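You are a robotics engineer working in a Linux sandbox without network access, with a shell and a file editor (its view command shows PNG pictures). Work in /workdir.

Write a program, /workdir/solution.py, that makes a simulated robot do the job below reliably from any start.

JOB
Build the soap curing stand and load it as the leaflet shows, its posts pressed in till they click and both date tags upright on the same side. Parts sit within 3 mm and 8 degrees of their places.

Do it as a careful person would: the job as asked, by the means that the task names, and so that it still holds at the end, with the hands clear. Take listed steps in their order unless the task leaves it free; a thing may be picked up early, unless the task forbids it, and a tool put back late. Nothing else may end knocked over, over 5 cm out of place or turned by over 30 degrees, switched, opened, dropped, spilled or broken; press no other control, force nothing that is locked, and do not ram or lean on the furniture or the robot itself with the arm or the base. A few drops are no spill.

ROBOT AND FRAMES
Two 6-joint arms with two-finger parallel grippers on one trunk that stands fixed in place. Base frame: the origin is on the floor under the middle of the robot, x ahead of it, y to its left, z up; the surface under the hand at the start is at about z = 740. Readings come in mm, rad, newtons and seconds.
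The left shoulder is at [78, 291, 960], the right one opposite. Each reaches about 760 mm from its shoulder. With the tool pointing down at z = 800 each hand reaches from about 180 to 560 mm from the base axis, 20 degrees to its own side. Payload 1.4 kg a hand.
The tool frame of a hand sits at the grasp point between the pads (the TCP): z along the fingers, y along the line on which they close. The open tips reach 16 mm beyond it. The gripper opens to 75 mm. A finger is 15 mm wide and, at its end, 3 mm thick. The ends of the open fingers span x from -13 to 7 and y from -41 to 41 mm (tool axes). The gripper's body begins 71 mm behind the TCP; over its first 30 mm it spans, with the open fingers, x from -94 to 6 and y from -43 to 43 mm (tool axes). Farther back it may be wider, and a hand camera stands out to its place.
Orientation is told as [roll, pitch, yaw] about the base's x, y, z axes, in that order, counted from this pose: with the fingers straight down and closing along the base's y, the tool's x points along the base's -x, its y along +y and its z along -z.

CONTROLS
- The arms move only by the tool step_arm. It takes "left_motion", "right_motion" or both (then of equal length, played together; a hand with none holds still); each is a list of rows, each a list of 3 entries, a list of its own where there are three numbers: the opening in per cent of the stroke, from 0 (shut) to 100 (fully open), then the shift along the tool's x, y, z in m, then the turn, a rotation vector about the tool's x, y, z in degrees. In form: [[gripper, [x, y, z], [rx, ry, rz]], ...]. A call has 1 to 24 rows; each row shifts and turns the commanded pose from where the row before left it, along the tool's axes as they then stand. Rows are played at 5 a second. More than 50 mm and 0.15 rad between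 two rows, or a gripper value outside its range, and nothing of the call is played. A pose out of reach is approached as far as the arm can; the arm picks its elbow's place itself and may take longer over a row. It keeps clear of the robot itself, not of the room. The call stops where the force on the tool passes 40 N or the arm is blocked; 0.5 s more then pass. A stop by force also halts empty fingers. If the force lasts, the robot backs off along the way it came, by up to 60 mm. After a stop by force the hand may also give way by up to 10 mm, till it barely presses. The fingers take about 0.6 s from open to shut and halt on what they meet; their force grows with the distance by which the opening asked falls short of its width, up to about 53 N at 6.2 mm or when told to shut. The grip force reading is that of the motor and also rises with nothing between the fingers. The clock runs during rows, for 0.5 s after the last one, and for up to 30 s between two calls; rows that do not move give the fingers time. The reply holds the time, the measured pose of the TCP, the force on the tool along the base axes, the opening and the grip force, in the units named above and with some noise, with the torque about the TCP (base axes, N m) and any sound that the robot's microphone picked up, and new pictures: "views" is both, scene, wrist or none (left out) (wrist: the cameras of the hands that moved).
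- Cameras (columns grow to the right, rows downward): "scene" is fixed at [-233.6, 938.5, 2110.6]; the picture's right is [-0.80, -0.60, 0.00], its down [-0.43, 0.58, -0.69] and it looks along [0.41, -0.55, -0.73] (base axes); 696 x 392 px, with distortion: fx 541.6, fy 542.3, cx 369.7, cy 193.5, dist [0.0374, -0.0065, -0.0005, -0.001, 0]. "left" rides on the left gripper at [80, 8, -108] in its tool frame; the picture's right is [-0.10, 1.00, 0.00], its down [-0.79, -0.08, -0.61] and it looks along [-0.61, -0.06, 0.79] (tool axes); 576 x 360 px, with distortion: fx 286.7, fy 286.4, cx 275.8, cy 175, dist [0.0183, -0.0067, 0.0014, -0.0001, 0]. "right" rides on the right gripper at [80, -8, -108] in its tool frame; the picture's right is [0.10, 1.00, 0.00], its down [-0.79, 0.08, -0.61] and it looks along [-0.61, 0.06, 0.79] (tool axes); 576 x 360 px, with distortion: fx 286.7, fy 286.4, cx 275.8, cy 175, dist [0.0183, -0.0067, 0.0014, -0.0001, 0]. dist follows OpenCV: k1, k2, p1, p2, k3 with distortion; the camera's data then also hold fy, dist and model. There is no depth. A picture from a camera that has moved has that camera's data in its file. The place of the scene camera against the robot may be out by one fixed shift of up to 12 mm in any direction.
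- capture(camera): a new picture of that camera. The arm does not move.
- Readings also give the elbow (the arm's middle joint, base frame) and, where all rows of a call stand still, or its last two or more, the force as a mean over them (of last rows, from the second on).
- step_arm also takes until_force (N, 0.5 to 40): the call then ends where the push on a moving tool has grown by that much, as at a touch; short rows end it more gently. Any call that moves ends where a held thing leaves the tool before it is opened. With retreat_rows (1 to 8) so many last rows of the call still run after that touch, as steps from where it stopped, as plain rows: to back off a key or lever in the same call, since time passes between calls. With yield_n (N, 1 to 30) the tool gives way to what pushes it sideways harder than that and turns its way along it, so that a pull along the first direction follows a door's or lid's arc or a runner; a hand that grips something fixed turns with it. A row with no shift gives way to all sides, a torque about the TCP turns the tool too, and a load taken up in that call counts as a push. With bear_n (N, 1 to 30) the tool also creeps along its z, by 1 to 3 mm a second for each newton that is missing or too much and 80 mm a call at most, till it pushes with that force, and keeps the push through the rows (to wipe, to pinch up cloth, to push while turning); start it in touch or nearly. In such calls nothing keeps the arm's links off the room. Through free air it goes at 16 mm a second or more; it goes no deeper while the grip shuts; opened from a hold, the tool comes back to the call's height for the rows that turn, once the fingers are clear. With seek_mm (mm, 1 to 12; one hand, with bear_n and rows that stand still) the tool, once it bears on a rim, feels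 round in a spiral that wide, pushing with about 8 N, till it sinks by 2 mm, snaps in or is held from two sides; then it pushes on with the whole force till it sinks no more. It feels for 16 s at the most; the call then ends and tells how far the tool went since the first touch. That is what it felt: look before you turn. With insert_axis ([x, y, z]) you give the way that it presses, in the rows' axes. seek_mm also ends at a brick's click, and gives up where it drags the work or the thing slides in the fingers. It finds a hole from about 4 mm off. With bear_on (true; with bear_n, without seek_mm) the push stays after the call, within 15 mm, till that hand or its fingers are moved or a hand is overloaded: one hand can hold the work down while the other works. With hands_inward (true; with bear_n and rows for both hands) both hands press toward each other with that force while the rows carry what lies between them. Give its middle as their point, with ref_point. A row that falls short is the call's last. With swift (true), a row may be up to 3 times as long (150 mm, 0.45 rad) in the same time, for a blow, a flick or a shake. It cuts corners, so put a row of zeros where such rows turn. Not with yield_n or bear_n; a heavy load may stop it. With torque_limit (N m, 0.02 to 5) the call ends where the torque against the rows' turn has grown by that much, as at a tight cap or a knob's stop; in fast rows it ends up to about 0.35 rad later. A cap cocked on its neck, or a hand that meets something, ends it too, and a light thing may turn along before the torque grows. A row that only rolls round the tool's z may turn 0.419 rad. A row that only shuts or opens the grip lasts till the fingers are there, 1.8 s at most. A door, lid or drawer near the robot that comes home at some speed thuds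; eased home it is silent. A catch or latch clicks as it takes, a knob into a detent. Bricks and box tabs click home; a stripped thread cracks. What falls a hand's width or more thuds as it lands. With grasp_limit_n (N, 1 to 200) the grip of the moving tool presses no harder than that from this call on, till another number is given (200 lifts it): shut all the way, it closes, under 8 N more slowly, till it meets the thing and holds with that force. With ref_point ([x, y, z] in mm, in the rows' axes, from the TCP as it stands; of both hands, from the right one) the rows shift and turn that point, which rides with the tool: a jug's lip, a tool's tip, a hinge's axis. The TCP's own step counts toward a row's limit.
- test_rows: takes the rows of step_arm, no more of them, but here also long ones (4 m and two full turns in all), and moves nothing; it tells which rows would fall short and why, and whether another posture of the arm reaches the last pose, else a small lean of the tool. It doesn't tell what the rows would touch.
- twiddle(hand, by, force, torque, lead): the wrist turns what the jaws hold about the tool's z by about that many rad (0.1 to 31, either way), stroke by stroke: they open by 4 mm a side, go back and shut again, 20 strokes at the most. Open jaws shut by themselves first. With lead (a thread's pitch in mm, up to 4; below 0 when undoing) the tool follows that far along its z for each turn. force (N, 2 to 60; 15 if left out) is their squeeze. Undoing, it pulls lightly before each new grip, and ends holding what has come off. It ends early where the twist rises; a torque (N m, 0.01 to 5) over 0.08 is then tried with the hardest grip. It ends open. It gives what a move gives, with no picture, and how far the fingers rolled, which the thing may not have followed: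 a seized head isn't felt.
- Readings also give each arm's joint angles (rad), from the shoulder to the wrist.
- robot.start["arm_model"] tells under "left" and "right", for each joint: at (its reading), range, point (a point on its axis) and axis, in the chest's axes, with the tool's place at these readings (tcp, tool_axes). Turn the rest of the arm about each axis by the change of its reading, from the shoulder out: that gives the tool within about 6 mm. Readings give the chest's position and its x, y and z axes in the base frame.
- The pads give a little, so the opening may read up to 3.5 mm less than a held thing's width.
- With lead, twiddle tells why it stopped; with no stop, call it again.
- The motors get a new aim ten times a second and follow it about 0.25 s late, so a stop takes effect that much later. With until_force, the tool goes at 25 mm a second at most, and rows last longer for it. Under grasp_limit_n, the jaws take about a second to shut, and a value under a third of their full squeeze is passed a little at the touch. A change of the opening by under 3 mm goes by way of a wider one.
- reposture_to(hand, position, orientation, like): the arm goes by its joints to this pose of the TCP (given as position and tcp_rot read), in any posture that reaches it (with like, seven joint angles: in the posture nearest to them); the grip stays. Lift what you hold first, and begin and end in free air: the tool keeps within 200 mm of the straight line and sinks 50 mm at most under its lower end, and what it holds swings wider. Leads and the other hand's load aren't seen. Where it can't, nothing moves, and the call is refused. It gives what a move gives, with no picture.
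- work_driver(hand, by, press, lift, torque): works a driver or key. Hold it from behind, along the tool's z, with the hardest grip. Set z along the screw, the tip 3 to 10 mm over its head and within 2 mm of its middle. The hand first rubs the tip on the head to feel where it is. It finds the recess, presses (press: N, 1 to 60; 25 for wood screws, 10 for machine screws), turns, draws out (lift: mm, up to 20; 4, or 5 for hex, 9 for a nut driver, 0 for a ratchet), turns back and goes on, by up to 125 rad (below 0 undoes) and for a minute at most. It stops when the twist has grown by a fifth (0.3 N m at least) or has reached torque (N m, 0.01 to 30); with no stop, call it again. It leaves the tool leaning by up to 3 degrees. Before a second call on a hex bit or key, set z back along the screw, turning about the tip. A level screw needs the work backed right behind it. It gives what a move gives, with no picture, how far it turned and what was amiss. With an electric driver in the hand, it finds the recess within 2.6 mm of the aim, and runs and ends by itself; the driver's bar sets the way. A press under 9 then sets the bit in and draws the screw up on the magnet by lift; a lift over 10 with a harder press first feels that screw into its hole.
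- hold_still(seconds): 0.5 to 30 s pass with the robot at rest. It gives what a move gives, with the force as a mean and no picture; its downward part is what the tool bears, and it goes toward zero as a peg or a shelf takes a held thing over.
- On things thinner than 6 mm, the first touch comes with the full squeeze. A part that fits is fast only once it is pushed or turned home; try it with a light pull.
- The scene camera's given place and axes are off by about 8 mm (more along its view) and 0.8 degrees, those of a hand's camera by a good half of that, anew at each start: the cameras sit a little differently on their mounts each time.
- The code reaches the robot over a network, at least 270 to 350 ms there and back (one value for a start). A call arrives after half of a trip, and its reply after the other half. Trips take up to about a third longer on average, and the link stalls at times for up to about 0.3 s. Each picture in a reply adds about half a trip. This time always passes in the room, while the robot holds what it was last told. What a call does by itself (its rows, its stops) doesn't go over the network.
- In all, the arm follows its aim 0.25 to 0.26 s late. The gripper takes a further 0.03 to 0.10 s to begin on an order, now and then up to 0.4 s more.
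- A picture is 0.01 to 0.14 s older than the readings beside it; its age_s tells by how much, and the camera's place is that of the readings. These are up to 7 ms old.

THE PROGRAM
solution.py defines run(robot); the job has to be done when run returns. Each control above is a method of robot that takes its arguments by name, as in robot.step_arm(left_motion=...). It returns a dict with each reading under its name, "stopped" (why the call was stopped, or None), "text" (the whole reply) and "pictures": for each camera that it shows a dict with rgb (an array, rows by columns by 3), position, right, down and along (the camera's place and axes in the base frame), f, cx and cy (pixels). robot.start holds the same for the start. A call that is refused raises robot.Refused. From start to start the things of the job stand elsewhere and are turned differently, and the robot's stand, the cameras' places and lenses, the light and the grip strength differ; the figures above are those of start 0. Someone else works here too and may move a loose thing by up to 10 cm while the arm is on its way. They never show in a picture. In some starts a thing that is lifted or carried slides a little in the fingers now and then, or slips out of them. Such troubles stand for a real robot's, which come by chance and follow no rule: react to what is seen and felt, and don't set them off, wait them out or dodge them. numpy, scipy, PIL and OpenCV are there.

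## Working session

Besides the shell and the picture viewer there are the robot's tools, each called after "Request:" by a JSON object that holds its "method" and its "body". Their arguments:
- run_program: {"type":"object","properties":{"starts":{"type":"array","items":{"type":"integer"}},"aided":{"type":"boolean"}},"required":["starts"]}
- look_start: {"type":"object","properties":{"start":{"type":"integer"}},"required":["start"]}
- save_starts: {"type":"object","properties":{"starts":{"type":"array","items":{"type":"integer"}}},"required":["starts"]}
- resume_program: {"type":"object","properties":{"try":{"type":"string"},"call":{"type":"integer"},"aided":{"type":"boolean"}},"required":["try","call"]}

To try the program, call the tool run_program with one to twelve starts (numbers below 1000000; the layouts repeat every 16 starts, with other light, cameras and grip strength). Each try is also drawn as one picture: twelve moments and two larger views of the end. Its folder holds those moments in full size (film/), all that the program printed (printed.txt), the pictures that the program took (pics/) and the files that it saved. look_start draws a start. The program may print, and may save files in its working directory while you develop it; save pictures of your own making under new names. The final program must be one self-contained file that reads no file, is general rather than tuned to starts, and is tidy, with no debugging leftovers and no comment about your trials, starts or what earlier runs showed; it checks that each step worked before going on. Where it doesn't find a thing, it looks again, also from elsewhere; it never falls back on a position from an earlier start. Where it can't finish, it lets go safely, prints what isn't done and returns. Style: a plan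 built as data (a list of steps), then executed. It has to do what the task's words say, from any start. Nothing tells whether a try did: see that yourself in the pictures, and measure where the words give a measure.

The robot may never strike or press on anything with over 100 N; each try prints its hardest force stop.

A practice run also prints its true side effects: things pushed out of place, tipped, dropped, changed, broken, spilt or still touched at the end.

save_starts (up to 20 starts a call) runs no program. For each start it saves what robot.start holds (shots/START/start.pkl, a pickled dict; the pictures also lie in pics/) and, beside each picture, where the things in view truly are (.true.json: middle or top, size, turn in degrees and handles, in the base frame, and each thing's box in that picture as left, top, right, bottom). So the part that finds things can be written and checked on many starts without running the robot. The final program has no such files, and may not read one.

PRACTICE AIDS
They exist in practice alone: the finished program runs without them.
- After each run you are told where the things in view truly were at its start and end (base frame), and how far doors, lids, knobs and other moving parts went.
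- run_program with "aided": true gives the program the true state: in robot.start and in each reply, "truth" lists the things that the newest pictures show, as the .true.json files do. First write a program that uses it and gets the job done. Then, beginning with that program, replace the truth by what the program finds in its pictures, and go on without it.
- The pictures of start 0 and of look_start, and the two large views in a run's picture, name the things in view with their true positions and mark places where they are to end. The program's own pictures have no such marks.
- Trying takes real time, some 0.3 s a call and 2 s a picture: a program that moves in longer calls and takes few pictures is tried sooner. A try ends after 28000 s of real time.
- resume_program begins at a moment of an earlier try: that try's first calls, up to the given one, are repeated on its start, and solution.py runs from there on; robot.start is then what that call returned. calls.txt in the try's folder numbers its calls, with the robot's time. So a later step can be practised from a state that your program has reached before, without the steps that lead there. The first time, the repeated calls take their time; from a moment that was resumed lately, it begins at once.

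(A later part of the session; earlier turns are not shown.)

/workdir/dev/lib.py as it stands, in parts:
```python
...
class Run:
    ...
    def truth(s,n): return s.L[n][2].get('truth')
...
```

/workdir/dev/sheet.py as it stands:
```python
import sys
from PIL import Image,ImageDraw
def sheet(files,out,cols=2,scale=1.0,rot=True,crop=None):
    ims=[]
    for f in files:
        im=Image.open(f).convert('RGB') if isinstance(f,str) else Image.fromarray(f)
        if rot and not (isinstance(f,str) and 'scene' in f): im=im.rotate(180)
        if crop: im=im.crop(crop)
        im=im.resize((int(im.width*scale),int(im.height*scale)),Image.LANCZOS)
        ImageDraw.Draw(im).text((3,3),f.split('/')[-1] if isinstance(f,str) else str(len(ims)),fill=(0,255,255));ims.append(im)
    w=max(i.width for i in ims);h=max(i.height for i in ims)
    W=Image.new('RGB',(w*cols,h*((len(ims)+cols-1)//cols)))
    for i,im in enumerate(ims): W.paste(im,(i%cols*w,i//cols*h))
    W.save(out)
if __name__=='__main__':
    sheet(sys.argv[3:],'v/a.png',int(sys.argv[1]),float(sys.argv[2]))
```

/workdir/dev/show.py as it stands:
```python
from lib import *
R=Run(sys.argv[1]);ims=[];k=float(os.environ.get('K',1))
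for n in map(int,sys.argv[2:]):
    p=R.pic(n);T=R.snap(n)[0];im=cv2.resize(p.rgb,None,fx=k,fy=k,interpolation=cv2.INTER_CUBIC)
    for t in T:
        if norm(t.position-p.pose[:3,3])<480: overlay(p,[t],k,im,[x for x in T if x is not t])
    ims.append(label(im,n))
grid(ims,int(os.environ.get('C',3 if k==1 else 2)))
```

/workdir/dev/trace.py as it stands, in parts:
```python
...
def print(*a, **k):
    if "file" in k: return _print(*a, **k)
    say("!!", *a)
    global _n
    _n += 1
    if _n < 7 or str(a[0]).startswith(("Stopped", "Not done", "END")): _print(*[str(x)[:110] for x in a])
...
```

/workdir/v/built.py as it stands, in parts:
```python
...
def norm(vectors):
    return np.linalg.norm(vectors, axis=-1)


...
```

Request:
{"method": "run_program", "body": {"starts": [0,1,3,5,7,11], "aided": true}}

```text
start 0: the program ran to its end; ended at 793 s after 416 calls; force stops 0; side effects: none; picture: runs/009_start0/film.png
truly, at the start (base frame, mm): curing stand base middle [536.0, -72.0, 761.0], turned -90.0 degrees; upper deck middle [396.0, -72.0, 775.0], turned -90.0 degrees; fresh charcoal soap middle [398.0, -339.0, 771.0], turned 89.0 degrees; fresh clay soap middle [553.0, 154.0, 771.0], turned 106.0 degrees; fresh charcoal soap middle [725.0, -335.0, 765.0], turned 139.0 degrees; fresh clay soap middle [368.0, 386.0, 768.0], turned -18.0 degrees; fresh charcoal soap middle [692.0, 231.0, 765.0], turned 63.0 degrees; fresh clay soap middle [387.0, -520.0, 765.0], turned -85.0 degrees; fresh rose soap middle [430.0, 229.0, 771.0], turned 135.0 degrees; fresh honey soap middle [517.0, -306.0, 771.0], turned 156.0 degrees; fresh rose soap middle [544.0, 402.0, 765.0], turned 72.0 degrees; fresh honey soap middle [521.0, -475.0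, 771.0], turned 178.0 degrees; fresh rose soap middle [504.0, 246.0, 771.0], turned 168.0 degrees; fresh honey soap middle [418.0, -279.0, 771.0], turned -98.0 degrees; blue date tag middle [348.0, -422.0, 766.0], turned -90.0 degrees; orange date tag middle [348.0, -332.0, 766.0], turned -90.0 degrees
truly, at the end (base frame, mm): curing stand base middle [536.0, -72.0, 761.0], turned -90.0 degrees; upper deck middle [536.0, -72.0, 875.0], turned -90.0 degrees; fresh charcoal soap middle [537.0, -152.0, 789.0], turned 90.0 degrees; fresh clay soap middle [537.0, -118.0, 789.0], turned 90.0 degrees; fresh charcoal soap middle [537.0, -26.0, 787.0], turned 90.0 degrees; fresh clay soap middle [537.0, 10.0, 790.0], turned -90.0 degrees; fresh charcoal soap middle [538.0, 49.0, 789.0], turned 90.0 degrees; fresh clay soap middle [536.0, -193.0, 789.0], turned -90.0 degrees; fresh rose soap middle [537.0, -151.0, 879.0], turned 90.0 degrees; fresh honey soap middle [535.0, 8.0, 879.0], turned 90.0 degrees; fresh rose soap middle [537.0, -26.0, 880.0], turned 90.0 degrees; fresh honey soap middle [536.0, -193.0, 879.0], turned -90.0 degrees; fresh rose soap middle [535.0, 49.0, 879.0], turned -90.0 degrees; fresh honey soap middle [536.0, -108.0, 879.0], turned -88.0 degrees; blue date tag middle [501.0, -72.0, 784.0], turned -91.0 degrees; orange date tag middle [500.0, -71.0, 874.0], turned -90.0 degrees
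Trying again: the honey soap does not sit in its place
END calls 416 cpu 64 troubles 1 seated 19

start 1: the program ran to its end; ended at 334 s after 158 calls; force stops 8, the hardest at 45 N; side effects: none; picture: runs/009_start1/film.png
truly, at the start (base frame, mm): curing stand base middle [586.0, -22.0, 761.0], turned -90.0 degrees; upper deck middle [446.0, -22.0, 775.0], turned -90.0 degrees; fresh charcoal soap middle [562.0, -520.0, 765.0], turned 25.0 degrees; fresh clay soap middle [568.0, 389.0, 771.0], turned -37.0 degrees; fresh charcoal soap middle [737.0, -332.0, 765.0], turned 165.0 degrees; fresh clay soap middle [537.0, 275.0, 771.0], turned -14.0 degrees; fresh charcoal soap middle [351.0, 231.0, 765.0], turned 1.0 degrees; fresh clay soap middle [621.0, -434.0, 771.0], turned 0.0 degrees; fresh rose soap middle [614.0, 304.0, 771.0], turned -98.0 degrees; fresh honey soap middle [544.0, -393.0, 771.0], turned 152.0 degrees; fresh rose soap middle [465.0, 470.0, 765.0], turned -64.0 degrees; fresh honey soap middle [433.0, -431.0, 771.0], turned -76.0 degrees; fresh rose soap middle [455.0, 217.0, 771.0], turned -23.0 degrees; fresh honey soap middle [613.0, -253.0, 771.0], turned -161.0 degrees; blue date tag middle [398.0, -372.0, 766.0], turned -90.0 degrees; orange date tag middle [398.0, -282.0, 766.0], turned -90.0 degrees
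truly, at the end (base frame, mm): curing stand base middle [586.0, -22.0, 761.0], turned -90.0 degrees; upper deck middle [446.0, -22.0, 775.0], turned -90.0 degrees; fresh charcoal soap middle [587.0, -100.0, 789.0], turned 91.0 degrees; fresh clay soap middle [587.0, 56.0, 789.0], turned -90.0 degrees; fresh charcoal soap middle [737.0, -332.0, 765.0], turned 165.0 degrees; fresh clay soap middle [587.0, -59.0, 789.0], turned -90.0 degrees; fresh charcoal soap middle [586.0, 99.0, 789.0], turned -89.0 degrees; fresh clay soap middle [587.0, -142.0, 789.0], turned 90.0 degrees; fresh rose soap middle [614.0, 304.0, 771.0], turned -98.0 degrees; fresh honey soap middle [544.0, -393.0, 771.0], turned 152.0 degrees; fresh rose soap middle [465.0, 470.0, 765.0], turned -64.0 degrees; fresh honey soap middle [433.0, -431.0, 771.0], turned -76.0 degrees; fresh honey soap middle [613.0, -253.0, 771.0], turned -161.0 degrees; blue date tag middle [398.0, -372.0, 766.0], turned -90.0 degrees; orange date tag middle [398.0, -282.0, 766.0], turned -90.0 degrees
Trying again: the arm was stopped on its way
Trying again: the arm was stopped on its way
Trying again: the arm was stopped on its way
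Trying again: the arm was stopped on its way
Trying again: the arm was stopped on its way
Trying again: the arm was stopped on its way
Stopped: too many tries have failed
Not done: stand the lower soaps in the base; put the blue tag into the base; press the four posts in till they click; se
END calls 158 cpu 49 troubles 41 seated 5

start 3: the program ran to its end; ended at 391 s after 190 calls; force stops 0; side effects: none; picture: runs/009_start3/film.png
truly, at the start (base frame, mm): curing stand base middle [552.0, -77.0, 761.0], turned 89.0 degrees; upper deck middle [420.0, -119.0, 775.0], turned -92.0 degrees; fresh charcoal soap middle [377.0, -385.0, 771.0], turned -3.0 degrees; fresh clay soap middle [552.0, 233.0, 771.0], turned 72.0 degrees; fresh charcoal soap middle [568.0, -501.0, 771.0], turned 104.0 degrees; fresh clay soap middle [436.0, 225.0, 771.0], turned -90.0 degrees; fresh charcoal soap middle [411.0, 379.0, 769.0], turned 40.0 degrees; fresh clay soap middle [296.0, -281.0, 765.0], turned -178.0 degrees; fresh rose soap middle [432.0, 161.0, 771.0], turned 22.0 degrees; fresh honey soap middle [397.0, -475.0, 771.0], turned 80.0 degrees; fresh rose soap middle [463.0, 292.0, 771.0], turned -33.0 degrees; fresh honey soap middle [463.0, -403.0, 771.0], turned 28.0 degrees; fresh rose soap middle [575.0, 434.0, 765.0], turned -141.0 degrees; fresh honey soap middle [616.0, -321.0, 769.0], turned -69.0 degrees; blue date tag middle [348.0, -422.0, 766.0], turned -90.0 degrees; orange date tag middle [348.0, -332.0, 766.0], turned -90.0 degrees
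truly, at the end (base frame, mm): curing stand base middle [552.0, -77.0, 761.0], turned 89.0 degrees; upper deck middle [420.0, -119.0, 775.0], turned -92.0 degrees; fresh charcoal soap middle [550.0, -199.0, 789.0], turned -91.0 degrees; fresh clay soap middle [554.0, -41.0, 789.0], turned 88.0 degrees; fresh charcoal soap middle [552.0, -114.0, 789.0], turned 89.0 degrees; fresh clay soap middle [555.0, 45.0, 789.0], turned -91.0 degrees; fresh charcoal soap middle [555.0, 0.0, 789.0], turned -91.0 degrees; fresh clay soap middle [550.0, -154.0, 789.0], turned -91.0 degrees; fresh rose soap middle [432.0, 161.0, 771.0], turned 22.0 degrees; fresh honey soap middle [397.0, -475.0, 771.0], turned 80.0 degrees; fresh rose soap middle [463.0, 292.0, 771.0], turned -33.0 degrees; fresh honey soap middle [463.0, -403.0, 771.0], turned 28.0 degrees; fresh rose soap middle [575.0, 434.0, 765.0], turned -141.0 degrees; fresh honey soap middle [616.0, -321.0, 769.0], turned -69.0 degrees; blue date tag middle [348.0, -422.0, 766.0], turned -90.0 degrees; orange date tag middle [348.0, -332.0, 766.0], turned -90.0 degrees
Trying again: the charcoal soap slipped out of the fingers
Trying again: the charcoal soap does not sit in its place
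Trying again: the charcoal soap can't be taken
Trying again: the charcoal soap can't be taken
Trying again: the charcoal soap can't be taken
Trying again: the charcoal soap can't be taken
Stopped: too many tries have failed
Not done: stand the lower soaps in the base; put the blue tag into the base; press the four posts in till they click; se
END calls 190 cpu 79 troubles 40 seated 5

start 5: the program ran to its end; ended at 796 s after 457 calls; force stops 0; side effects: none; picture: runs/009_start5/film.png
truly, at the start (base frame, mm): curing stand base middle [536.0, -122.0, 761.0], turned -90.0 degrees; upper deck middle [396.0, -122.0, 775.0], turned -90.0 degrees; fresh charcoal soap middle [418.0, -448.0, 771.0], turned 70.0 degrees; fresh clay soap middle [535.0, 167.0, 771.0], turned 97.0 degrees; fresh charcoal soap middle [436.0, -357.0, 771.0], turned -90.0 degrees; fresh clay soap middle [474.0, 300.0, 771.0], turned 85.0 degrees; fresh charcoal soap middle [415.0, 174.0, 771.0], turned -73.0 degrees; fresh clay soap middle [463.0, -532.0, 771.0], turned -64.0 degrees; fresh rose soap middle [493.0, 233.0, 771.0], turned 72.0 degrees; fresh honey soap middle [300.0, -526.0, 765.0], turned 174.0 degrees; fresh rose soap middle [434.0, 394.0, 765.0], turned 86.0 degrees; fresh honey soap middle [563.0, -441.0, 771.0], turned 97.0 degrees; fresh rose soap middle [630.0, 329.0, 751.0], turned 5.0 degrees; fresh honey soap middle [553.0, -524.0, 771.0], turned 62.0 degrees; blue date tag middle [348.0, -472.0, 766.0], turned -90.0 degrees; orange date tag middle [348.0, -382.0, 766.0], turned -90.0 degrees
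truly, at the end (base frame, mm): curing stand base middle [537.0, -122.0, 761.0], turned -90.0 degrees; upper deck middle [537.0, -122.0, 875.0], turned -90.0 degrees; fresh charcoal soap middle [536.0, -86.0, 789.0], turned 88.0 degrees; fresh clay soap middle [538.0, -168.0, 787.0], turned 90.0 degrees; fresh charcoal soap middle [537.0, -210.0, 789.0], turned -90.0 degrees; fresh clay soap middle [537.0, -43.0, 789.0], turned 90.0 degrees; fresh charcoal soap middle [536.0, 0.0, 789.0], turned -89.0 degrees; fresh clay soap middle [537.0, -244.0, 789.0], turned -90.0 degrees; fresh rose soap middle [493.0, 233.0, 771.0], turned 72.0 degrees; fresh honey soap middle [300.0, -526.0, 765.0], turned 174.0 degrees; fresh rose soap middle [434.0, 394.0, 765.0], turned 86.0 degrees; fresh honey soap middle [563.0, -441.0, 771.0], turned 97.0 degrees; fresh rose soap middle [630.0, 329.0, 751.0], turned 5.0 degrees; fresh honey soap middle [553.0, -524.0, 771.0], turned 62.0 degrees; blue date tag middle [501.0, -122.0, 784.0], turned -90.0 degrees; orange date tag middle [348.0, -382.0, 766.0], turned -90.0 degrees
Trying again: the deck is not where it was
Trying again: the fingers met something at the deck
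Trying again: the fingers met something at the deck
Trying again: the fingers met something at the deck
Trying again: the fingers met something at the deck
Trying again: the fingers met something at the deck
Stopped: too many tries have failed
Not done: stand the upper soaps in the deck; put the orange tag into the deck
END calls 457 cpu 59 troubles 12 seated 12

start 7: the program ran to its end; ended at 779 s after 407 calls; force stops 0; side effects: none; picture: runs/009_start7/film.png
truly, at the start (base frame, mm): curing stand base middle [486.0, -122.0, 761.0], turned -90.0 degrees; upper deck middle [346.0, -122.0, 775.0], turned -90.0 degrees; fresh charcoal soap middle [519.0, -590.0, 765.0], turned 53.0 degrees; fresh clay soap middle [419.0, 292.0, 771.0], turned 170.0 degrees; fresh charcoal soap middle [386.0, -357.0, 771.0], turned -90.0 degrees; fresh clay soap middle [345.0, 399.0, 765.0], turned -153.0 degrees; fresh charcoal soap middle [500.0, 220.0, 771.0], turned -72.0 degrees; fresh clay soap middle [488.0, -340.0, 771.0], turned -67.0 degrees; fresh rose soap middle [497.0, 289.0, 771.0], turned 70.0 degrees; fresh honey soap middle [564.0, -410.0, 769.0], turned 67.0 degrees; fresh rose soap middle [624.0, 253.0, 765.0], turned -62.0 degrees; fresh honey soap middle [473.0, -469.0, 771.0], turned -59.0 degrees; fresh rose soap middle [565.0, 146.0, 765.0], turned 3.0 degrees; fresh honey soap middle [318.0, -544.0, 771.0], turned 94.0 degrees; blue date tag middle [298.0, -472.0, 766.0], turned -90.0 degrees; orange date tag middle [298.0, -382.0, 766.0], turned -90.0 degrees
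truly, at the end (base frame, mm): curing stand base middle [486.0, -122.0, 761.0], turned -90.0 degrees; upper deck middle [485.0, -121.0, 875.0], turned -90.0 degrees; fresh charcoal soap middle [486.0, -201.0, 789.0], turned 90.0 degrees; fresh clay soap middle [487.0, -158.0, 789.0], turned 92.0 degrees; fresh charcoal soap middle [487.0, -76.0, 789.0], turned -90.0 degrees; fresh clay soap middle [487.0, -42.0, 789.0], turned 90.0 degrees; fresh charcoal soap middle [485.0, -1.0, 789.0], turned -90.0 degrees; fresh clay soap middle [486.0, -243.0, 789.0], turned -90.0 degrees; fresh rose soap middle [486.0, -1.0, 879.0], turned 90.0 degrees; fresh honey soap middle [485.0, -42.0, 879.0], turned 90.0 degrees; fresh rose soap middle [486.0, -85.0, 879.0], turned -92.0 degrees; fresh honey soap middle [486.0, -167.0, 878.0], turned -90.0 degrees; fresh rose soap middle [485.0, -202.0, 880.0], turned 90.0 degrees; fresh honey soap middle [486.0, -243.0, 879.0], turned 90.0 degrees; blue date tag middle [450.0, -121.0, 784.0], turned -91.0 degrees; orange date tag middle [449.0, -121.0, 874.0], turned -90.0 degrees
Trying again: the orange tag does not sit in its place
Trying again: the orange tag can't be taken
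Trying again: the orange tag can't be taken
Trying again: the orange tag can't be taken
Trying again: the orange tag can't be taken
Trying again: the orange tag can't be taken
Stopped: too many tries have failed
Not done: put the orange tag into the deck
END calls 407 cpu 80 troubles 16 seated 18

start 11: the program ran to its end; ended at 1144 s after 561 calls; force stops 13, the hardest at 58 N; side effects: none; picture: runs/009_start11/film.png
truly, at the start (base frame, mm): curing stand base middle [486.0, -22.0, 761.0], turned -90.0 degrees; upper deck middle [346.0, -22.0, 775.0], turned -90.0 degrees; fresh charcoal soap middle [278.0, -474.0, 769.0], turned 146.0 degrees; fresh clay soap middle [485.0, 207.0, 771.0], turned 133.0 degrees; fresh charcoal soap middle [533.0, -264.0, 771.0], turned 112.0 degrees; fresh clay soap middle [371.0, 333.0, 771.0], turned 104.0 degrees; fresh charcoal soap middle [421.0, 424.0, 765.0], turned -92.0 degrees; fresh clay soap middle [354.0, -443.0, 771.0], turned 28.0 degrees; fresh rose soap middle [514.0, 348.0, 771.0], turned -43.0 degrees; fresh honey soap middle [617.0, -463.0, 765.0], turned 30.0 degrees; fresh rose soap middle [526.0, 427.0, 769.0], turned 127.0 degrees; fresh honey soap middle [372.0, -332.0, 771.0], turned 170.0 degrees; fresh rose soap middle [314.0, 486.0, 765.0], turned 134.0 degrees; fresh honey soap middle [457.0, -361.0, 771.0], turned -40.0 degrees; blue date tag middle [298.0, -372.0, 766.0], turned -90.0 degrees; orange date tag middle [298.0, -282.0, 766.0], turned -90.0 degrees
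truly, at the end (base frame, mm): curing stand base middle [486.0, -22.0, 761.0], turned -90.0 degrees; upper deck middle [487.0, -21.0, 875.0], turned -90.0 degrees; fresh charcoal soap middle [488.0, -102.0, 789.0], turned 90.0 degrees; fresh clay soap middle [486.0, -58.0, 789.0], turned 92.0 degrees; fresh charcoal soap middle [487.0, 24.0, 790.0], turned 90.0 degrees; fresh clay soap middle [485.0, 58.0, 789.0], turned 90.0 degrees; fresh charcoal soap middle [487.0, 99.0, 789.0], turned -90.0 degrees; fresh clay soap middle [487.0, -143.0, 789.0], turned 90.0 degrees; fresh rose soap middle [486.0, 15.0, 879.0], turned -90.0 degrees; fresh honey soap middle [489.0, 57.0, 879.0], turned 90.0 degrees; fresh rose soap middle [487.0, -99.0, 879.0], turned 89.0 degrees; fresh honey soap middle [487.0, -58.0, 879.0], turned -90.0 degrees; fresh rose soap middle [487.0, 100.0, 879.0], turned 90.0 degrees; fresh honey soap middle [487.0, -142.0, 879.0], turned -90.0 degrees; blue date tag middle [451.0, -22.0, 784.0], turned -90.0 degrees; orange date tag middle [486.0, -512.0, 760.0], turned 0.0 degrees
Trying again: the arm was stopped on its way
Trying again: the arm was stopped on its way
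Trying again: the arm was stopped on its way
Trying again: the arm was stopped on its way
Trying again: the arm was stopped on its way
Trying again: the arm was stopped on its way
Stopped: too many tries have failed
Not done: set the deck on the posts, its slot above that of the base; put the orange tag into the deck
END calls 561 cpu 104 troubles 36 seated 17
```

View /workdir/runs/009_start0/film.png

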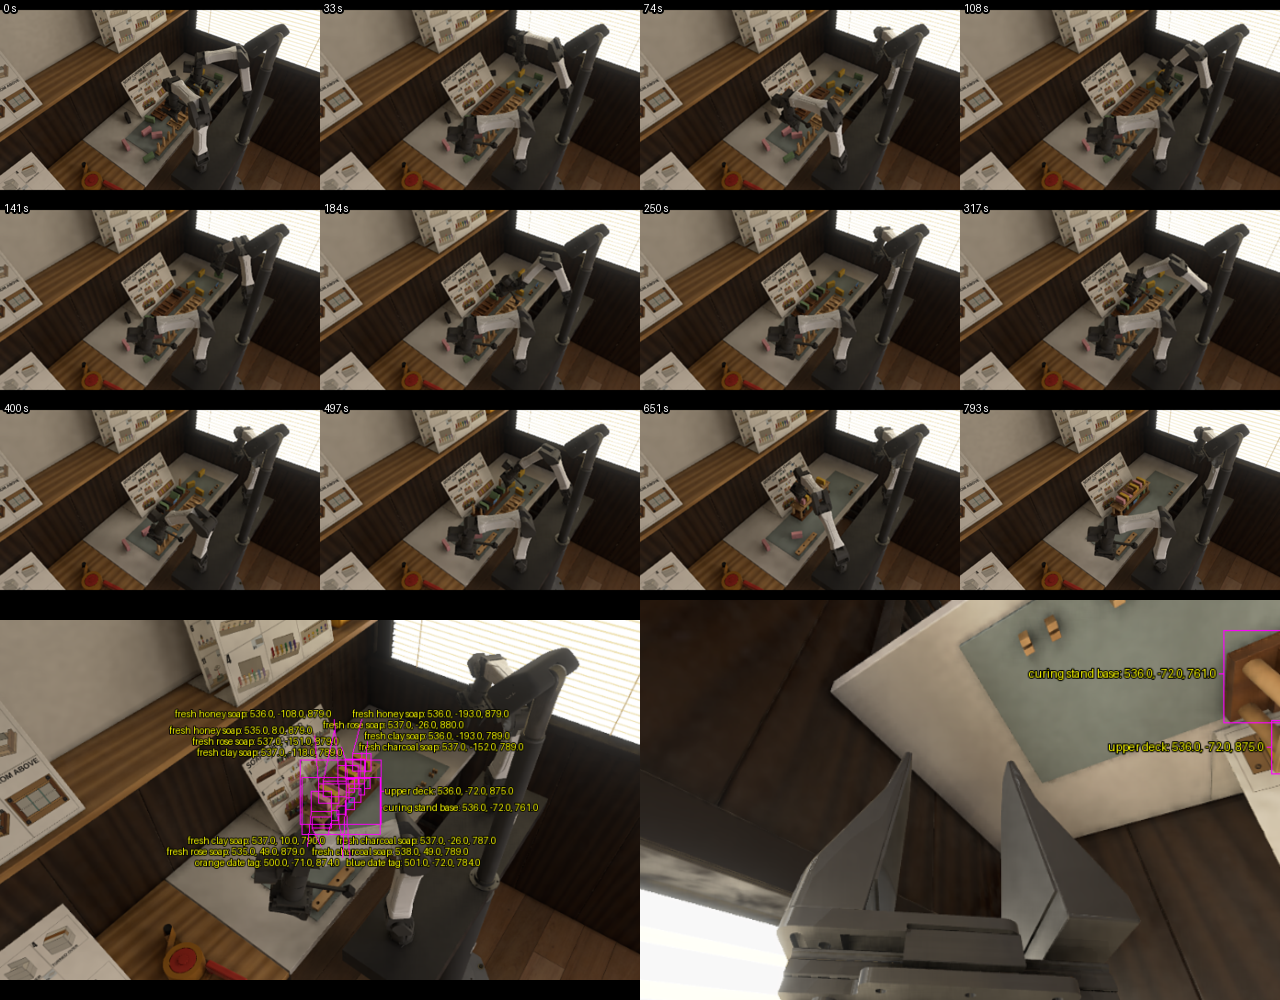

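```bash
cd /workdir; for s in 0 1 3 5 7 11; do echo == $s; grep  "MOVE \|!!\|PECK\|HOME\|MISLAY\|FOUND\|MOVED" runs/009_start$s/log.txt | awk '{ if ($1=="MOVE") printf "\n%s", substr($0,6,14); else if ($1=="PECK") printf " p"; else if ($1=="HOME") printf " H%s", $NF; else printf " | %s", substr($0,1,60) }' | cut -c1-200 | uniq | head -34; echo; done
```

```text
== 0
 |   FOUND [('honey soap', [519.0, -476.0, 770.0], [-0.0, -0.01
charcoal soap  H0.7
clay soap [ 38 H-0.0
clay soap [551 H0.6
charcoal soap  H-0.3
clay soap [367 H-0.3
charcoal soap  H0.8
blue tag [ 345 p p p p p p H1.1
post [346.6 15 Hsnap
post [346.9 31 Hsnap
post [346.8 26 Hsnap
post [346.7 20 Hsnap
deck [393.9 -7 H-0.6
honey soap [ 5 H-0.1
honey soap [ 4 H-0.4
honey soap [ 5 H-0.1 | !! Trying again: the honey soap does not sit in its place
rose soap [502 H-1.3
rose soap [542 H0.2
honey soap [54 p H1.7
rose soap [428 H0.0
orange tag [ 3 |   tray [ 9.3 -0.2 -0.8  0.2  0.2  0.3] MOVED H0.0 |   tray [-9.2  1.2  0.4  0.2  0.3 -0. ] MOVED | !! END calls 416 cpu 64 troubles 1 seated 19

== 1
 |   FOUND [('honey soap', [612.0, -255.0, 770.0], [-0.0, -0.01
clay soap [568 H0.3
charcoal soap  | !! Trying again: the arm was stopped on its way
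charcoal soap  p p p p p H1.4
clay soap [537 H-0.5
charcoal soap  H1.1
clay soap [ 61 H-0.6 | !! Trying again: the charcoal soap can't be taken | !! Trying again: the charcoal soap can't be taken | !! Trying again: the charcoal soap can't be taken | !! Trying again: the 

== 3
 |   FOUND [('honey soap', [615.0, -322.0, 766.0], [-0.12, 0.04
clay soap [435 H-0.4
clay soap [ 29 H0.6
charcoal soap  H0.3
charcoal soap  p H1.7
charcoal soap  |   MISLAY charcoal soap [557.   32.3 866.5] | !! Trying again: the charcoal soap slipped out of the finger |   FOUND [('charcoal soap', [561.0, 125.0, 764.0], [-0.01, 0.
clay soap [550 H0.4
charcoal soap 
charcoal soap  H1.0 | !! Trying again: the charcoal soap does not sit in its place | !! Trying again: the charcoal soap can't be taken | !! Trying again: the charcoal soap can't be taken | !! Trying a

== 5
 |   FOUND [('honey soap', [564.0, -443.0, 770.0], [0.0, 0.01, 
charcoal soap  p p H-0.1
clay soap [ 46 H0.2
charcoal soap  p p p p H-0.2
clay soap [472 p p p p p p H0.6
charcoal soap  H0.7
clay soap [532
clay soap [416 H-0.4
blue tag [ 347 H0.1
post [346.9 10 p p Hsnap
post [346.7 26 Hsnap
post [346.6 21 p Hsnap
post [346.8 15 Hsnap
deck [ 395.  - |   MISLAY deck [ 395.  -122.9  746. ] | !! Trying again: the deck is not where it was |   FOUND [('deck', [395.0, -123.0, 747.0], [0.0, 0.0, 1.0], F
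deck [ 395.2 -
deck [ 405.7 -
deck [ 414.4 - | !! Trying again: the fingers met something at the deck
deck [ 416.3 - | !! Trying again: the fingers met something at the deck
deck [ 418.8 - | !! Trying again: the fingers met something at the deck
deck [ 420.1 - | !! Trying again: the fingers met something at the deck
deck [ 421.6 - | !! Trying again: the fingers met something at the deck
deck [ 422.8 - | !! Trying again: the fingers met something at the deck
deck [ 420.1 - | !! Trying again: the fingers met something at the deck
deck [ 415.5 - | !! Trying again: the fingers met something at the deck
deck [ 419.1 - | !! Trying again: the fingers met something at the deck
deck [ 416.2 -
deck [ 407.4 - p p p H0.5 | !! Stopped: too many tries have failed | !! Not done: stand the upper soaps in the deck; put the oran | !! END calls 457 cpu 59 troubles 12 seated 12

== 7
 |   FOUND [('honey soap', [470.0, -472.0, 771.0], [-0.0, -0.01
charcoal soap  H-0.2
charcoal soap  p p p H0.4
clay soap [ 48 H-0.2
charcoal soap  H-0.0
clay soap [346 H0.2
clay soap [420 H2.1
blue tag [ 293 H0.2
post [297.5 10 Hsnap
post [297.9 26 Hsnap
post [297.4 21 Hsnap
post [297.3 15 Hsnap
deck [ 344.  - H-1.5
honey soap [ 4 H-0.2
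honey soap [ 3 H-1.1
honey soap [ 5 H-0.2
rose soap [498 H0.7
rose soap [624 H-0.1
rose soap [564
rose soap [339 p H-0.1
orange tag [ 2 H0.1 | !! Trying again: the orange tag does not sit in its place | !! Trying again: the orange tag can't be taken | !! Trying again: the orange tag can't be taken | !! Trying again: the

== 11
 |   FOUND [('honey soap', [370.0, -334.0, 771.0], [-0.0, -0.0,
clay soap [369 H0.5
charcoal soap  H0.6
clay soap [ 35 H0.1
charcoal soap  | !! Trying again: the arm was stopped on its way
charcoal soap  | !! Trying again: the fingers met something at the charcoal s
charcoal soap  | !! Trying again: the arm was stopped on its way
charcoal soap  H0.3
charcoal soap  H-0.3
clay soap [483 H0.3
blue tag [ 296 p p H2.6
post [296.4 20 Hsnap
post [296.6 31 Hsnap
post [296.6 25 Hsnap
post [296.7 36 Hsnap
deck [343.6 -2 H0.2
rose soap [312 p H0.4
rose soap [512 H0.8
honey soap [ 3 H-0.2
honey soap [ 4 H-0.6
honey soap [ 6 H-0.2
rose soap [524 p p p p H0.8
orange tag [ 2 |   MISLAY deck [483.8 -22.8 846. ] | !! Trying again: the deck is not where it was |   FOUND [] lost ['deck'] |   FOUND [] lost ['deck'] |   FOUND [] lost ['deck'] |   FOUND [] lost ['
orange tag [40 |   MISLAY orange tag [332.5   6.3 791.1] | !! Trying again: the orange tag slipped out of the fingers | !! END calls 561 cpu 104 troubles 36 seated 17
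```

```bash
cd /workdir && cat > dev/t16.py <<'E'
from lib import *
R=Run(sys.argv[1]);c=np.array(list(map(float,sys.argv[3:6])))
for n in range(1,len(R.L)):
    if R.L[n][0]=='capture':
        for t in R.truth(n) or []:
            if sys.argv[2] in t['name'] and norm(np.array(t['centre'])-c)<22: print(n,{k:v for k,v in t.items() if k not in('name',)})
E
cd dev; timeout 100 python t16.py 009_start0 charcoal 536 -36 789 | cut -c1-220 | head -30
```

```text
134 {'centre': [536.0, -35.0, 791.0], 'size': [22.0, 70.0, 50.0], 'yaw': 91.0, 'tilt': 3, 'foot_top_z': [764.0, 817.0]}
137 {'centre': [537.0, -35.0, 789.0], 'size': [22.0, 70.0, 50.0], 'yaw': 90.0, 'tilt': 0, 'foot_top_z': [764.0, 814.0]}
139 {'centre': [537.0, -35.0, 789.0], 'size': [22.0, 70.0, 50.0], 'yaw': 90.0, 'tilt': 0, 'foot_top_z': [764.0, 814.0]}
144 {'centre': [537.0, -35.0, 789.0], 'size': [22.0, 70.0, 50.0], 'yaw': 90.0, 'tilt': 0, 'foot_top_z': [764.0, 814.0]}
150 {'centre': [537.0, -35.0, 789.0], 'size': [22.0, 70.0, 50.0], 'yaw': 90.0, 'tilt': 0, 'foot_top_z': [764.0, 814.0]}
154 {'centre': [537.0, -35.0, 789.0], 'size': [22.0, 70.0, 50.0], 'yaw': 90.0, 'tilt': 0, 'foot_top_z': [764.0, 814.0]}
160 {'centre': [537.0, -35.0, 789.0], 'size': [22.0, 70.0, 50.0], 'yaw': 90.0, 'tilt': 0, 'foot_top_z': [764.0, 814.0]}
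164 {'centre': [537.0, -35.0, 789.0], 'size': [22.0, 70.0, 50.0], 'yaw': 90.0, 'tilt': 0, 'foot_top_z': [764.0, 814.0]}
168 {'centre': [537.0, -35.0, 789.0], 'size': [22.0, 70.0, 50.0], 'yaw': 90.0, 'tilt': 0, 'foot_top_z': [764.0, 814.0]}
174 {'centre': [537.0, -35.0, 789.0], 'size': [22.0, 70.0, 50.0], 'yaw': 90.0, 'tilt': 0, 'foot_top_z': [764.0, 814.0]}
181 {'centre': [537.0, -35.0, 789.0], 'size': [22.0, 70.0, 50.0], 'yaw': 90.0, 'tilt': 1, 'foot_top_z': [764.0, 815.0]}
184 {'centre': [537.0, -26.0, 787.0], 'size': [22.0, 70.0, 50.0], 'yaw': 90.0, 'tilt': 50, 'foot_top_z': [763.0, 812.0]}
186 {'centre': [537.0, -26.0, 787.0], 'size': [22.0, 70.0, 50.0], 'yaw': 90.0, 'tilt': 50, 'foot_top_z': [763.0, 812.0]}
193 {'centre': [537.0, -26.0, 787.0], 'size': [22.0, 70.0, 50.0], 'yaw': 90.0, 'tilt': 51, 'foot_top_z': [763.0, 812.0]}
200 {'centre': [537.0, -26.0, 787.0], 'size': [22.0, 70.0, 50.0], 'yaw': 90.0, 'tilt': 51, 'foot_top_z': [763.0, 812.0]}
203 {'centre': [537.0, -26.0, 787.0], 'size': [22.0, 70.0, 50.0], 'yaw': 90.0, 'tilt': 51, 'foot_top_z': [763.0, 812.0]}
208 {'centre': [537.0, -26.0, 787.0], 'size': [22.0, 70.0, 50.0], 'yaw': 90.0, 'tilt': 51, 'foot_top_z': [763.0, 812.0]}
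215 {'centre': [537.0, -26.0, 787.0], 'size': [22.0, 70.0, 50.0], 'yaw': 90.0, 'tilt': 51, 'foot_top_z': [763.0, 812.0]}
221 {'centre': [537.0, -26.0, 787.0], 'size': [22.0, 70.0, 50.0], 'yaw': 90.0, 'tilt': 51, 'foot_top_z': [763.0, 812.0]}
223 {'centre': [537.0, -26.0, 787.0], 'size': [22.0, 70.0, 50.0], 'yaw': 90.0, 'tilt': 51, 'foot_top_z': [763.0, 812.0]}
228 {'centre': [537.0, -26.0, 787.0], 'size': [22.0, 70.0, 50.0], 'yaw': 90.0, 'tilt': 51, 'foot_top_z': [763.0, 812.0]}
236 {'centre': [537.0, -26.0, 787.0], 'size': [22.0, 70.0, 50.0], 'yaw': 90.0, 'tilt': 51, 'foot_top_z': [763.0, 812.0]}
240 {'centre': [537.0, -26.0, 787.0], 'size': [22.0, 70.0, 50.0], 'yaw': 90.0, 'tilt': 51, 'foot_top_z': [763.0, 812.0]}
245 {'centre': [537.0, -26.0, 787.0], 'size': [22.0, 70.0, 50.0], 'yaw': 90.0, 'tilt': 51, 'foot_top_z': [763.0, 812.0]}
257 {'centre': [537.0, -26.0, 787.0], 'size': [22.0, 70.0, 50.0], 'yaw': 90.0, 'tilt': 51, 'foot_top_z': [763.0, 812.0]}
259 {'centre': [537.0, -26.0, 787.0], 'size': [22.0, 70.0, 50.0], 'yaw': 90.0, 'tilt': 51, 'foot_top_z': [763.0, 812.0]}
261 {'centre': [537.0, -26.0, 787.0], 'size': [22.0, 70.0, 50.0], 'yaw': 90.0, 'tilt': 51, 'foot_top_z': [763.0, 812.0]}
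266 {'centre': [537.0, -26.0, 787.0], 'size': [22.0, 70.0, 50.0], 'yaw': 90.0, 'tilt': 51, 'foot_top_z': [763.0, 812.0]}
271 {'centre': [537.0, -26.0, 787.0], 'size': [22.0, 70.0, 50.0], 'yaw': 90.0, 'tilt': 51, 'foot_top_z': [763.0, 812.0]}
274 {'centre': [537.0, -26.0, 787.0], 'size': [22.0, 70.0, 50.0], 'yaw': 90.0, 'tilt': 51, 'foot_top_z': [763.0, 812.0]}
```

```bash
cd /workdir && awk '/MOVE blue/,/MOVE post/' runs/009_start0/log.txt | cut -c1-140 | sed -n '1,16p;58,100p'; cd dev; C=2 K=1.3 timeout 100 python show.py 009_start0 144 181 184 186
```

```text
MOVE blue tag [ 345.6 -422.6  767.1] right w40 lean 18>18 askew 0 cost 2.0 SEAT [497.9 -72.3 784. ]
   #138 t284/486/22 r n16  [ 328.7 -422.5  842.4] F [0.2 0.4 1.4] w 61.5 0.1  
   #139 picture right
  confirm blue tag [ 1.5  0.1 -0.  -0.2  0.1  0.9] share 0.66 n62
   #140 t288/492/22 r n13 until=18 [ 344.1 -420.7  783.5] F [-2.5  0.   1.4] w 61.5 0.1  
   #141 t290/496/22 r n1 grasp=25 [ 345.3 -421.1  782.9] F [-0.1  0.   0.6] w 39.6 20.9  
   #142 t292/499/22 r n4  [ 346.2 -421.5  808.6] F [ 0.1  1.  -1.4] w 39.6 21.0  
   #143 t296/507/22 r n19  [496.9 -71.4 831.2] F [-0.4 -0.1  1.5] w 39.3 21.0  
   #144 picture right
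  load [ 0.5  0.   1.  -0.5  0.9  0.1] share 0.83 n62 rel [-0.5  0.5 29.6 -0.5  0.7  0.3]
  tray [ 0.7  1.1  0.1  0.1 -0.2  0.1] 
   #145 t298/512/22 r n3  [498.8 -71.  817.4] F [ 2.   1.7 -0.3] w 39.3 20.9  
   #146 t299/513/22 r n1  [498.4 -71.6 816. ] F [1.8 0.8 0.1] w 39.3 21.1  
   #147 t300/517/22 r n1  [497.3 -70.6 814.8] F [ 5.5  2.6 -1.3] w 39.3 21.0  
   #148 t301/519/22 r n1  [498.6 -70.7 816.7] F [ 2.3  1.3 -1. ] w 39.3 20.8  
   #149 t303/522/22 r n3  [498.4 -70.8 812.6] F [ 0.7 -0.6  1. ] w 39.3 20.9  
  tray [ 1.4  0.1  0.2  0.2 -0.1  0.1] 
  PECK blue tag 9.9 
   #169 t326/578/23 r n3  [500.5 -71.6 817.4] F [ 0.2 -0.5 -1. ] w 39.3 20.7  
  sunk to 16 [ 1.4  0.4 15.5 -0.2  0.7  0.1]
   #170 t327/580/23 r n1  [499.1 -72.8 817.6] F [ 3.9  2.8 -0.5] w 39.3 20.7  
   #171 t328/582/23 r n1  [499.2 -73.5 817.7] F [3.7 1.8 0.2] w 39.3 21.1  
   #172 t329/584/23 r n1  [499.7 -73.3 817.5] F [-0.9 -1.4 -0.1] w 39.3 20.6  
   #173 t331/589/23 r n3  [499.8 -73.4 811.6] F [-4.6 -1.   1.4] w 39.2 26.7  
  sunk to 7 [ 0.9 -1.3  9.8  0.2 -0.3  0. ]
   #174 picture right
  load [-0.  -0.  -0.   0.1  0.  -0. ] share 0.79 n47 rel [ 1.1 -1.3  9.7  0.3 -0.2 -0.1]
  tray [ 1.7 -0.5 -0.2  0.2  0.1  0. ] 
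  PECK blue tag 10.0 
   #175 t333/596/23 r n3  [501.2 -72.  817.3] F [-0.4  0.2 -1.2] w 39.2 26.3  
  sunk to 16 [ 1.9  0.6 15.7  0.4 -0.5  0.2]
   #176 t334/598/23 r n1  [499.9 -71.9 819.5] F [2.4 1.7 0.1] w 39.2 25.6  
   #177 t336/601/23 r n1  [499.9 -71.4 818.8] F [-3.9 -2.3 -0.1] w 39.2 26.0  
   #178 t337/604/23 r n3  [498.7 -71.1 810.2] F [0.2 0.  1.3] w 39.2 25.6  
  sunk to 7 [-0.8  1.4  8.6 -0.   0.4 -0. ]
   #179 t338/607/23 r n2  [499.3 -71.5 805.4] F [-3.3 -0.7  2.2] w 39.2 25.6  
  sunk to 2 [-0.2  1.   3.8  0.1  0.3 -0. ]
   #180 t340/611/23 r n2  [499.1 -70.8 802.2] F [-0.3 -0.2  3.4] w 39.2 26.0  
  sunk to -3 [-0.4  1.7  0.6  0.1  0.3 -0. ]
   #181 picture right
  load [ 0.3  0.1 -0.2  0.1  0.   0. ] share 0.81 n39 rel [ 0.   2.   0.3  0.2  0.3 -0.1]
  tray [ 1.2  1.  -0.8  0.2  0.1  0.2] 
  HOME blue tag 1.1 
   #182 t341/618/23 r n1  [498.8 -71.2 799.6] F [1.1 0.4 1.8] w 44.3 0.0  
   #183 t343/621/23 r n5  [492.5 -71.7 830.6] F [ 0.3 -0.5 -1.2] w 44.3 0.2  
   #184 picture right
  tray [0.7 2.  1.  0.3 0.1 0.2] 
  confirm blue tag [ 0.4  1.3  1.8  0.2  0.2 -0.1] share 0.90 n39
MOVE post [346.6 157.7 802. ] right w18 lean 22>22 askew 0 cost 0.1 SEAT [ 567.8 -234.5  805. ]
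```

View /workdir/v/a.png

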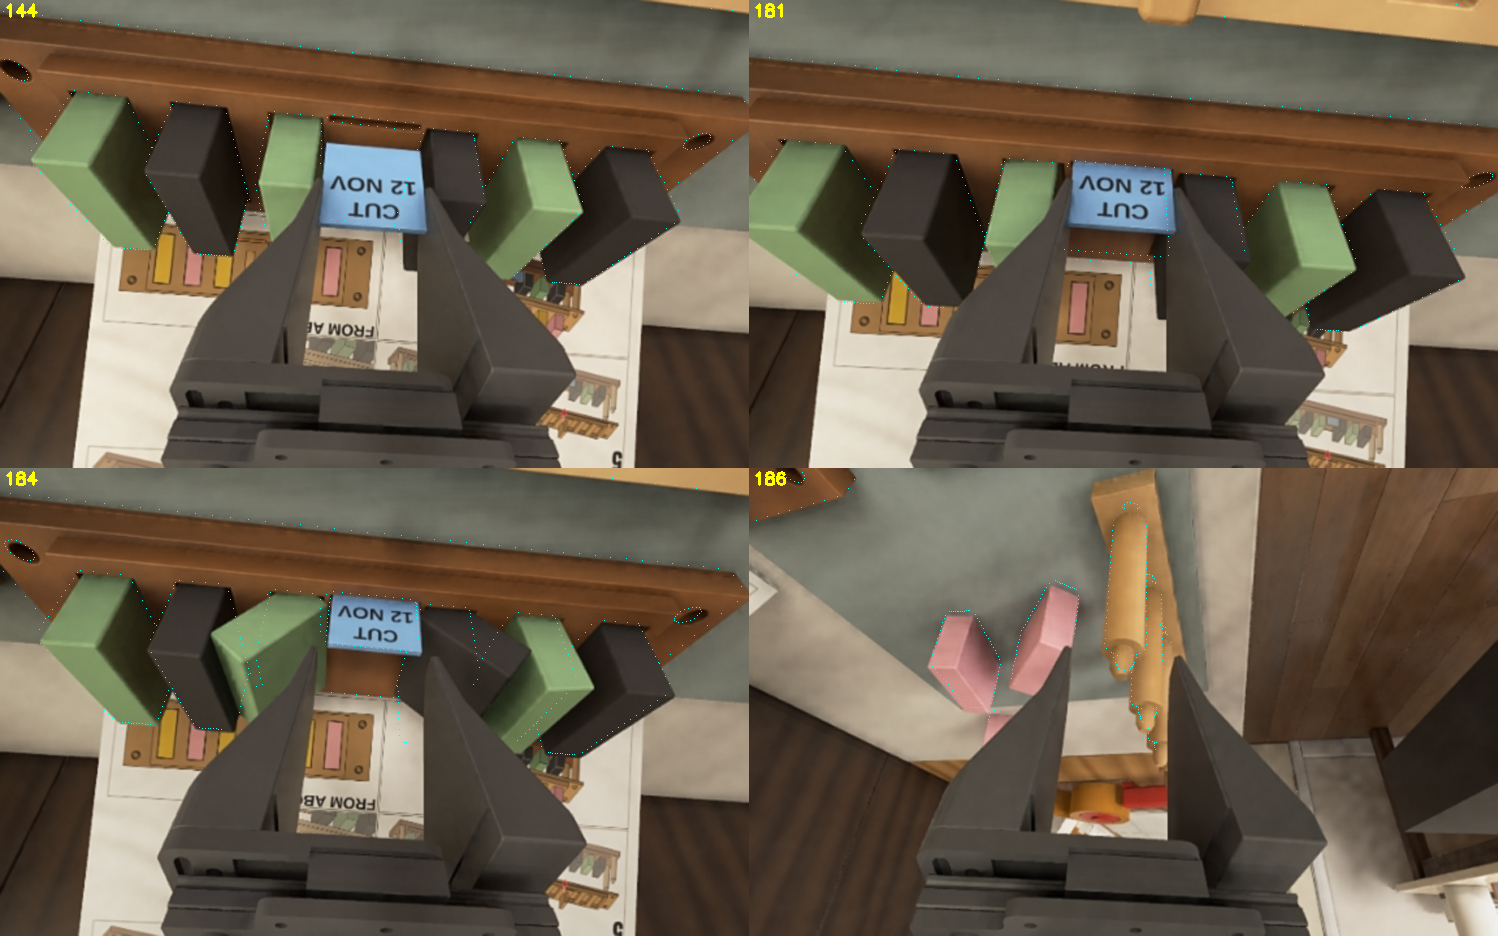

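```bash
cd /workdir && cat > dev/t17.py <<'E'
from lib import *
# when do things change tilt without being held
for d in sys.argv[1:]:
    R=Run(d);last={};print('==',d)
    for n in range(1,len(R.L)):
        if R.L[n][0]=='capture':
            for t in R.truth(n) or []:
                key=(t['name'],)+tuple(np.round(np.array(t['centre'])/30).astype(int))
                if 8<t['tilt']<82 and key not in last: last[key]=1;print('  ',n,t['name'],t['centre'],t['tilt'])
    for n in range(1,len(R.L)):
        k=R.L[n][1];h='left' if 'left_motion' in k else 'right'
        if R.L[n][0]=='step_arm' and len(k[h+'_motion'])==1 and 57<k[h+'_motion'][0][0]<60: print('   release',n,R.L[n-1][2][h+'_gripper_width'],R.L[n][2][h+'_gripper_width'],R.L[n][2]['time_s']-R.L[n-1][2]['time_s'])
E
cd dev; timeout 300 python t17.py 008_start0 008_start10 009_start0 009_start5 009_start7 009_start11; python - <<'E'
from lib import *
R=Run('009_start0');print(R.L[182][1],R.L[182][2]['text'][:900])
E
ls ../runs/009_start0 ../runs/009_start0/film; sed -n 180,185p ../runs/009_start0/calls.txt | cut -c1-250
```

```text
== 008_start0
   164 fresh clay soap [530.0, 7.0, 795.0] 11
   release 324 39.7 44.4 1.0
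== 008_start10
   release 201 39.9 43.5 1.2999999999999545
== 009_start0
   184 fresh clay soap [537.0, -118.0, 789.0] 40
   184 fresh charcoal soap [537.0, -26.0, 787.0] 50
   405 orange date tag [501.0, -74.0, 898.0] 11
   415 fresh rose soap [537.0, -26.0, 880.0] 39
{'right_motion': [[58.666666666666664, [0.0, 0.0, 0.0], [0.0, 0.0, 0.0]]]} time_s: 341.4
left_position: [246.6, 469.2, 1013.8]
left_tcp_rot: [0.001, -0.222, 0.613]
left_contact_force: [-0.6, -0.3, 0.0]
left_mean force: [0.17, -0.3, 0.0]
left_ft_torque: [0.01, 0.06, -0.01]
left_gripper_width: 29.8
left_finger_force: 0.0
left_joint angles: [-0.731, -0.105, 0.0, 1.775, 1.251, 1.546, -0.115]
left_elbow: [51.5, 295.4, 1221.5]
right_position: [498.8, -71.2, 799.6]
right_tcp_rot: [-0.016, -0.333, 0.038]
right_contact_force: [1.1, 0.4, 1.8]
right_mean force: [0.75, 0.45, 2.18]
right_ft_torque: [0.02, 0.04, -0.01]
right_gripper_width: 44.3
right_finger_force: 0.0
right_joint angles: [0.497, 0.89, 0.0, 1.26, 0.696, 1.731, 0.438]
right_elbow: [259.5, -191.1, 1125.3]
right joints allow a turn about the tool's z of: [1.571, -2.618]
chest position: [0.1, 0.1, 960.0]
chest axes: [[1.0, 0.0, 0.0], [0.0, 1.0, 0.0], [0.0, 0.0, 1.0]]
../runs/009_start0:
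calls.txt
film
film.png
log.pkl
log.txt
pics
printed.txt
solution.py
state.pkl

../runs/009_start0/film:
00_0s.png
01_33s.png
02_74s.png
03_108s.png
04_141s.png
05_184s.png
06_250s.png
07_317s.png
08_400s.png
09_497s.png
10_651s.png
11_793s.png
180 339.6 s step_arm
181 339.9 s capture
182 341.4 s step_arm
183 343.3 s step_arm
184 343.7 s capture
185 359.5 s step_armTraceback (most recent call last):
  File "/workdir/dev/t17.py", line 12, in <module>
    if R.L[n][0]=='step_arm' and len(k[h+'_motion'])==1 and 57<k[h+'_motion'][0][0]<60: print('   release',n,R.L[n-1][2][h+'_gripper_width'],R.L[n][2][h+'_gripper_width'],R.L[n][2]['time_s']-R.L[n-1][2]['time_s'])
                                                                                                             ~~~~~~~~~~~^^^^^^^^^^^^^^^^^^^^
KeyError: 'right_gripper_width'
```

```bash
cd /workdir && cat > solution.py <<'E'
import numpy as np
def run(robot):
    def show(tag):
        r=robot.capture(camera="right")
        print(tag,[(t['name'][6:10],t['centre'],t['tilt']) for t in r['truth'] if 'soap' in t['name'] and abs(t['centre'][1]+72)<60])
    z=[0,0,0]
    r=robot.step_arm(right_motion=[[58.67,z,z]]);print(r['right_gripper_width'],r['time_s']);show('open')
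    r=robot.step_arm(right_motion=[[58.67,[0.001,0,-0.007],z]]*5);show('back')
E
```

```text
(no output)
```

Request:
{"method": "resume_program", "body": {"try": "009_start0", "call": 181, "aided": true}}

```text
start 0: the program ran to its end; ended at 339 s after 4 calls; force stops 0; side effects: none; picture: runs/010_start0/film.png
truly, at the start (base frame, mm): curing stand base middle [536.0, -72.0, 761.0], turned -90.0 degrees; upper deck middle [396.0, -72.0, 775.0], turned -90.0 degrees; fresh charcoal soap middle [398.0, -339.0, 771.0], turned 89.0 degrees; fresh clay soap middle [553.0, 154.0, 771.0], turned 106.0 degrees; fresh charcoal soap middle [725.0, -335.0, 765.0], turned 139.0 degrees; fresh clay soap middle [368.0, 386.0, 768.0], turned -18.0 degrees; fresh charcoal soap middle [692.0, 231.0, 765.0], turned 63.0 degrees; fresh clay soap middle [387.0, -520.0, 765.0], turned -85.0 degrees; fresh rose soap middle [430.0, 229.0, 771.0], turned 135.0 degrees; fresh honey soap middle [517.0, -306.0, 771.0], turned 156.0 degrees; fresh rose soap middle [544.0, 402.0, 765.0], turned 72.0 degrees; fresh honey soap middle [521.0, -475.0, 771.0], turned 178.0 degrees; fresh rose soap middle [504.0, 246.0, 771.0], turned 168.0 degrees; fresh honey soap middle [418.0, -279.0, 771.0], turned -98.0 degrees; blue date tag middle [348.0, -422.0, 766.0], turned -90.0 degrees; orange date tag middle [348.0, -332.0, 766.0], turned -90.0 degrees
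truly, at the end (base frame, mm): curing stand base middle [536.0, -72.0, 761.0], turned -90.0 degrees; upper deck middle [396.0, -72.0, 775.0], turned -90.0 degrees; fresh charcoal soap middle [536.0, -152.0, 789.0], turned 90.0 degrees; fresh clay soap middle [537.0, -118.0, 790.0], turned 90.0 degrees; fresh charcoal soap middle [537.0, -26.0, 790.0], turned 90.0 degrees; fresh clay soap middle [537.0, 8.0, 789.0], turned -90.0 degrees; fresh charcoal soap middle [537.0, 50.0, 789.0], turned 90.0 degrees; fresh clay soap middle [535.0, -193.0, 789.0], turned -90.0 degrees; fresh rose soap middle [430.0, 229.0, 771.0], turned 135.0 degrees; fresh honey soap middle [517.0, -306.0, 771.0], turned 156.0 degrees; fresh rose soap middle [544.0, 402.0, 765.0], turned 72.0 degrees; fresh honey soap middle [521.0, -475.0, 771.0], turned 178.0 degrees; fresh rose soap middle [504.0, 246.0, 771.0], turned 168.0 degrees; fresh honey soap middle [418.0, -279.0, 771.0], turned -98.0 degrees; blue date tag middle [500.0, -72.0, 784.0], turned -91.0 degrees; orange date tag middle [348.0, -332.0, 766.0], turned -90.0 degrees
43.9 336.3
open [('clay', [537.0, -118.0, 790.0], 37), ('char', [537.0, -26.0, 790.0], 39)]
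back [('clay', [537.0, -118.0, 790.0], 37), ('char', [537.0, -26.0, 790.0], 39)]
```

```bash
cd /workdir && cat > solution.py <<'E'
import numpy as np
def run(robot):
    z=[0,0,0];T=[robot.start['time_s']]
    def g(w,tag='',**k):
        r=robot.step_arm(right_motion=[[w/.75,k.pop('d',z),z]],**k)
        tilt=''
        if tag:
            c=robot.capture(camera="right");tilt=[t['tilt'] for t in c['truth'] if 'soap' in t['name'] and abs(t['centre'][1]+72)<60]
        print(tag,w,k,r['right_gripper_width'],r['right_finger_force'],round(r['time_s']-T[0],1),tilt);T[0]=r['time_s']
    g(0,grasp_limit_n=5);g(44,'soft')
    g(0,grasp_limit_n=15);g(44,'15N')
    g(0,grasp_limit_n=25);g(46,'25N wide')
    g(0,grasp_limit_n=25);g(44,'25N moving',d=[0,0,-0.0003])
E
```

```text
(no output)
```

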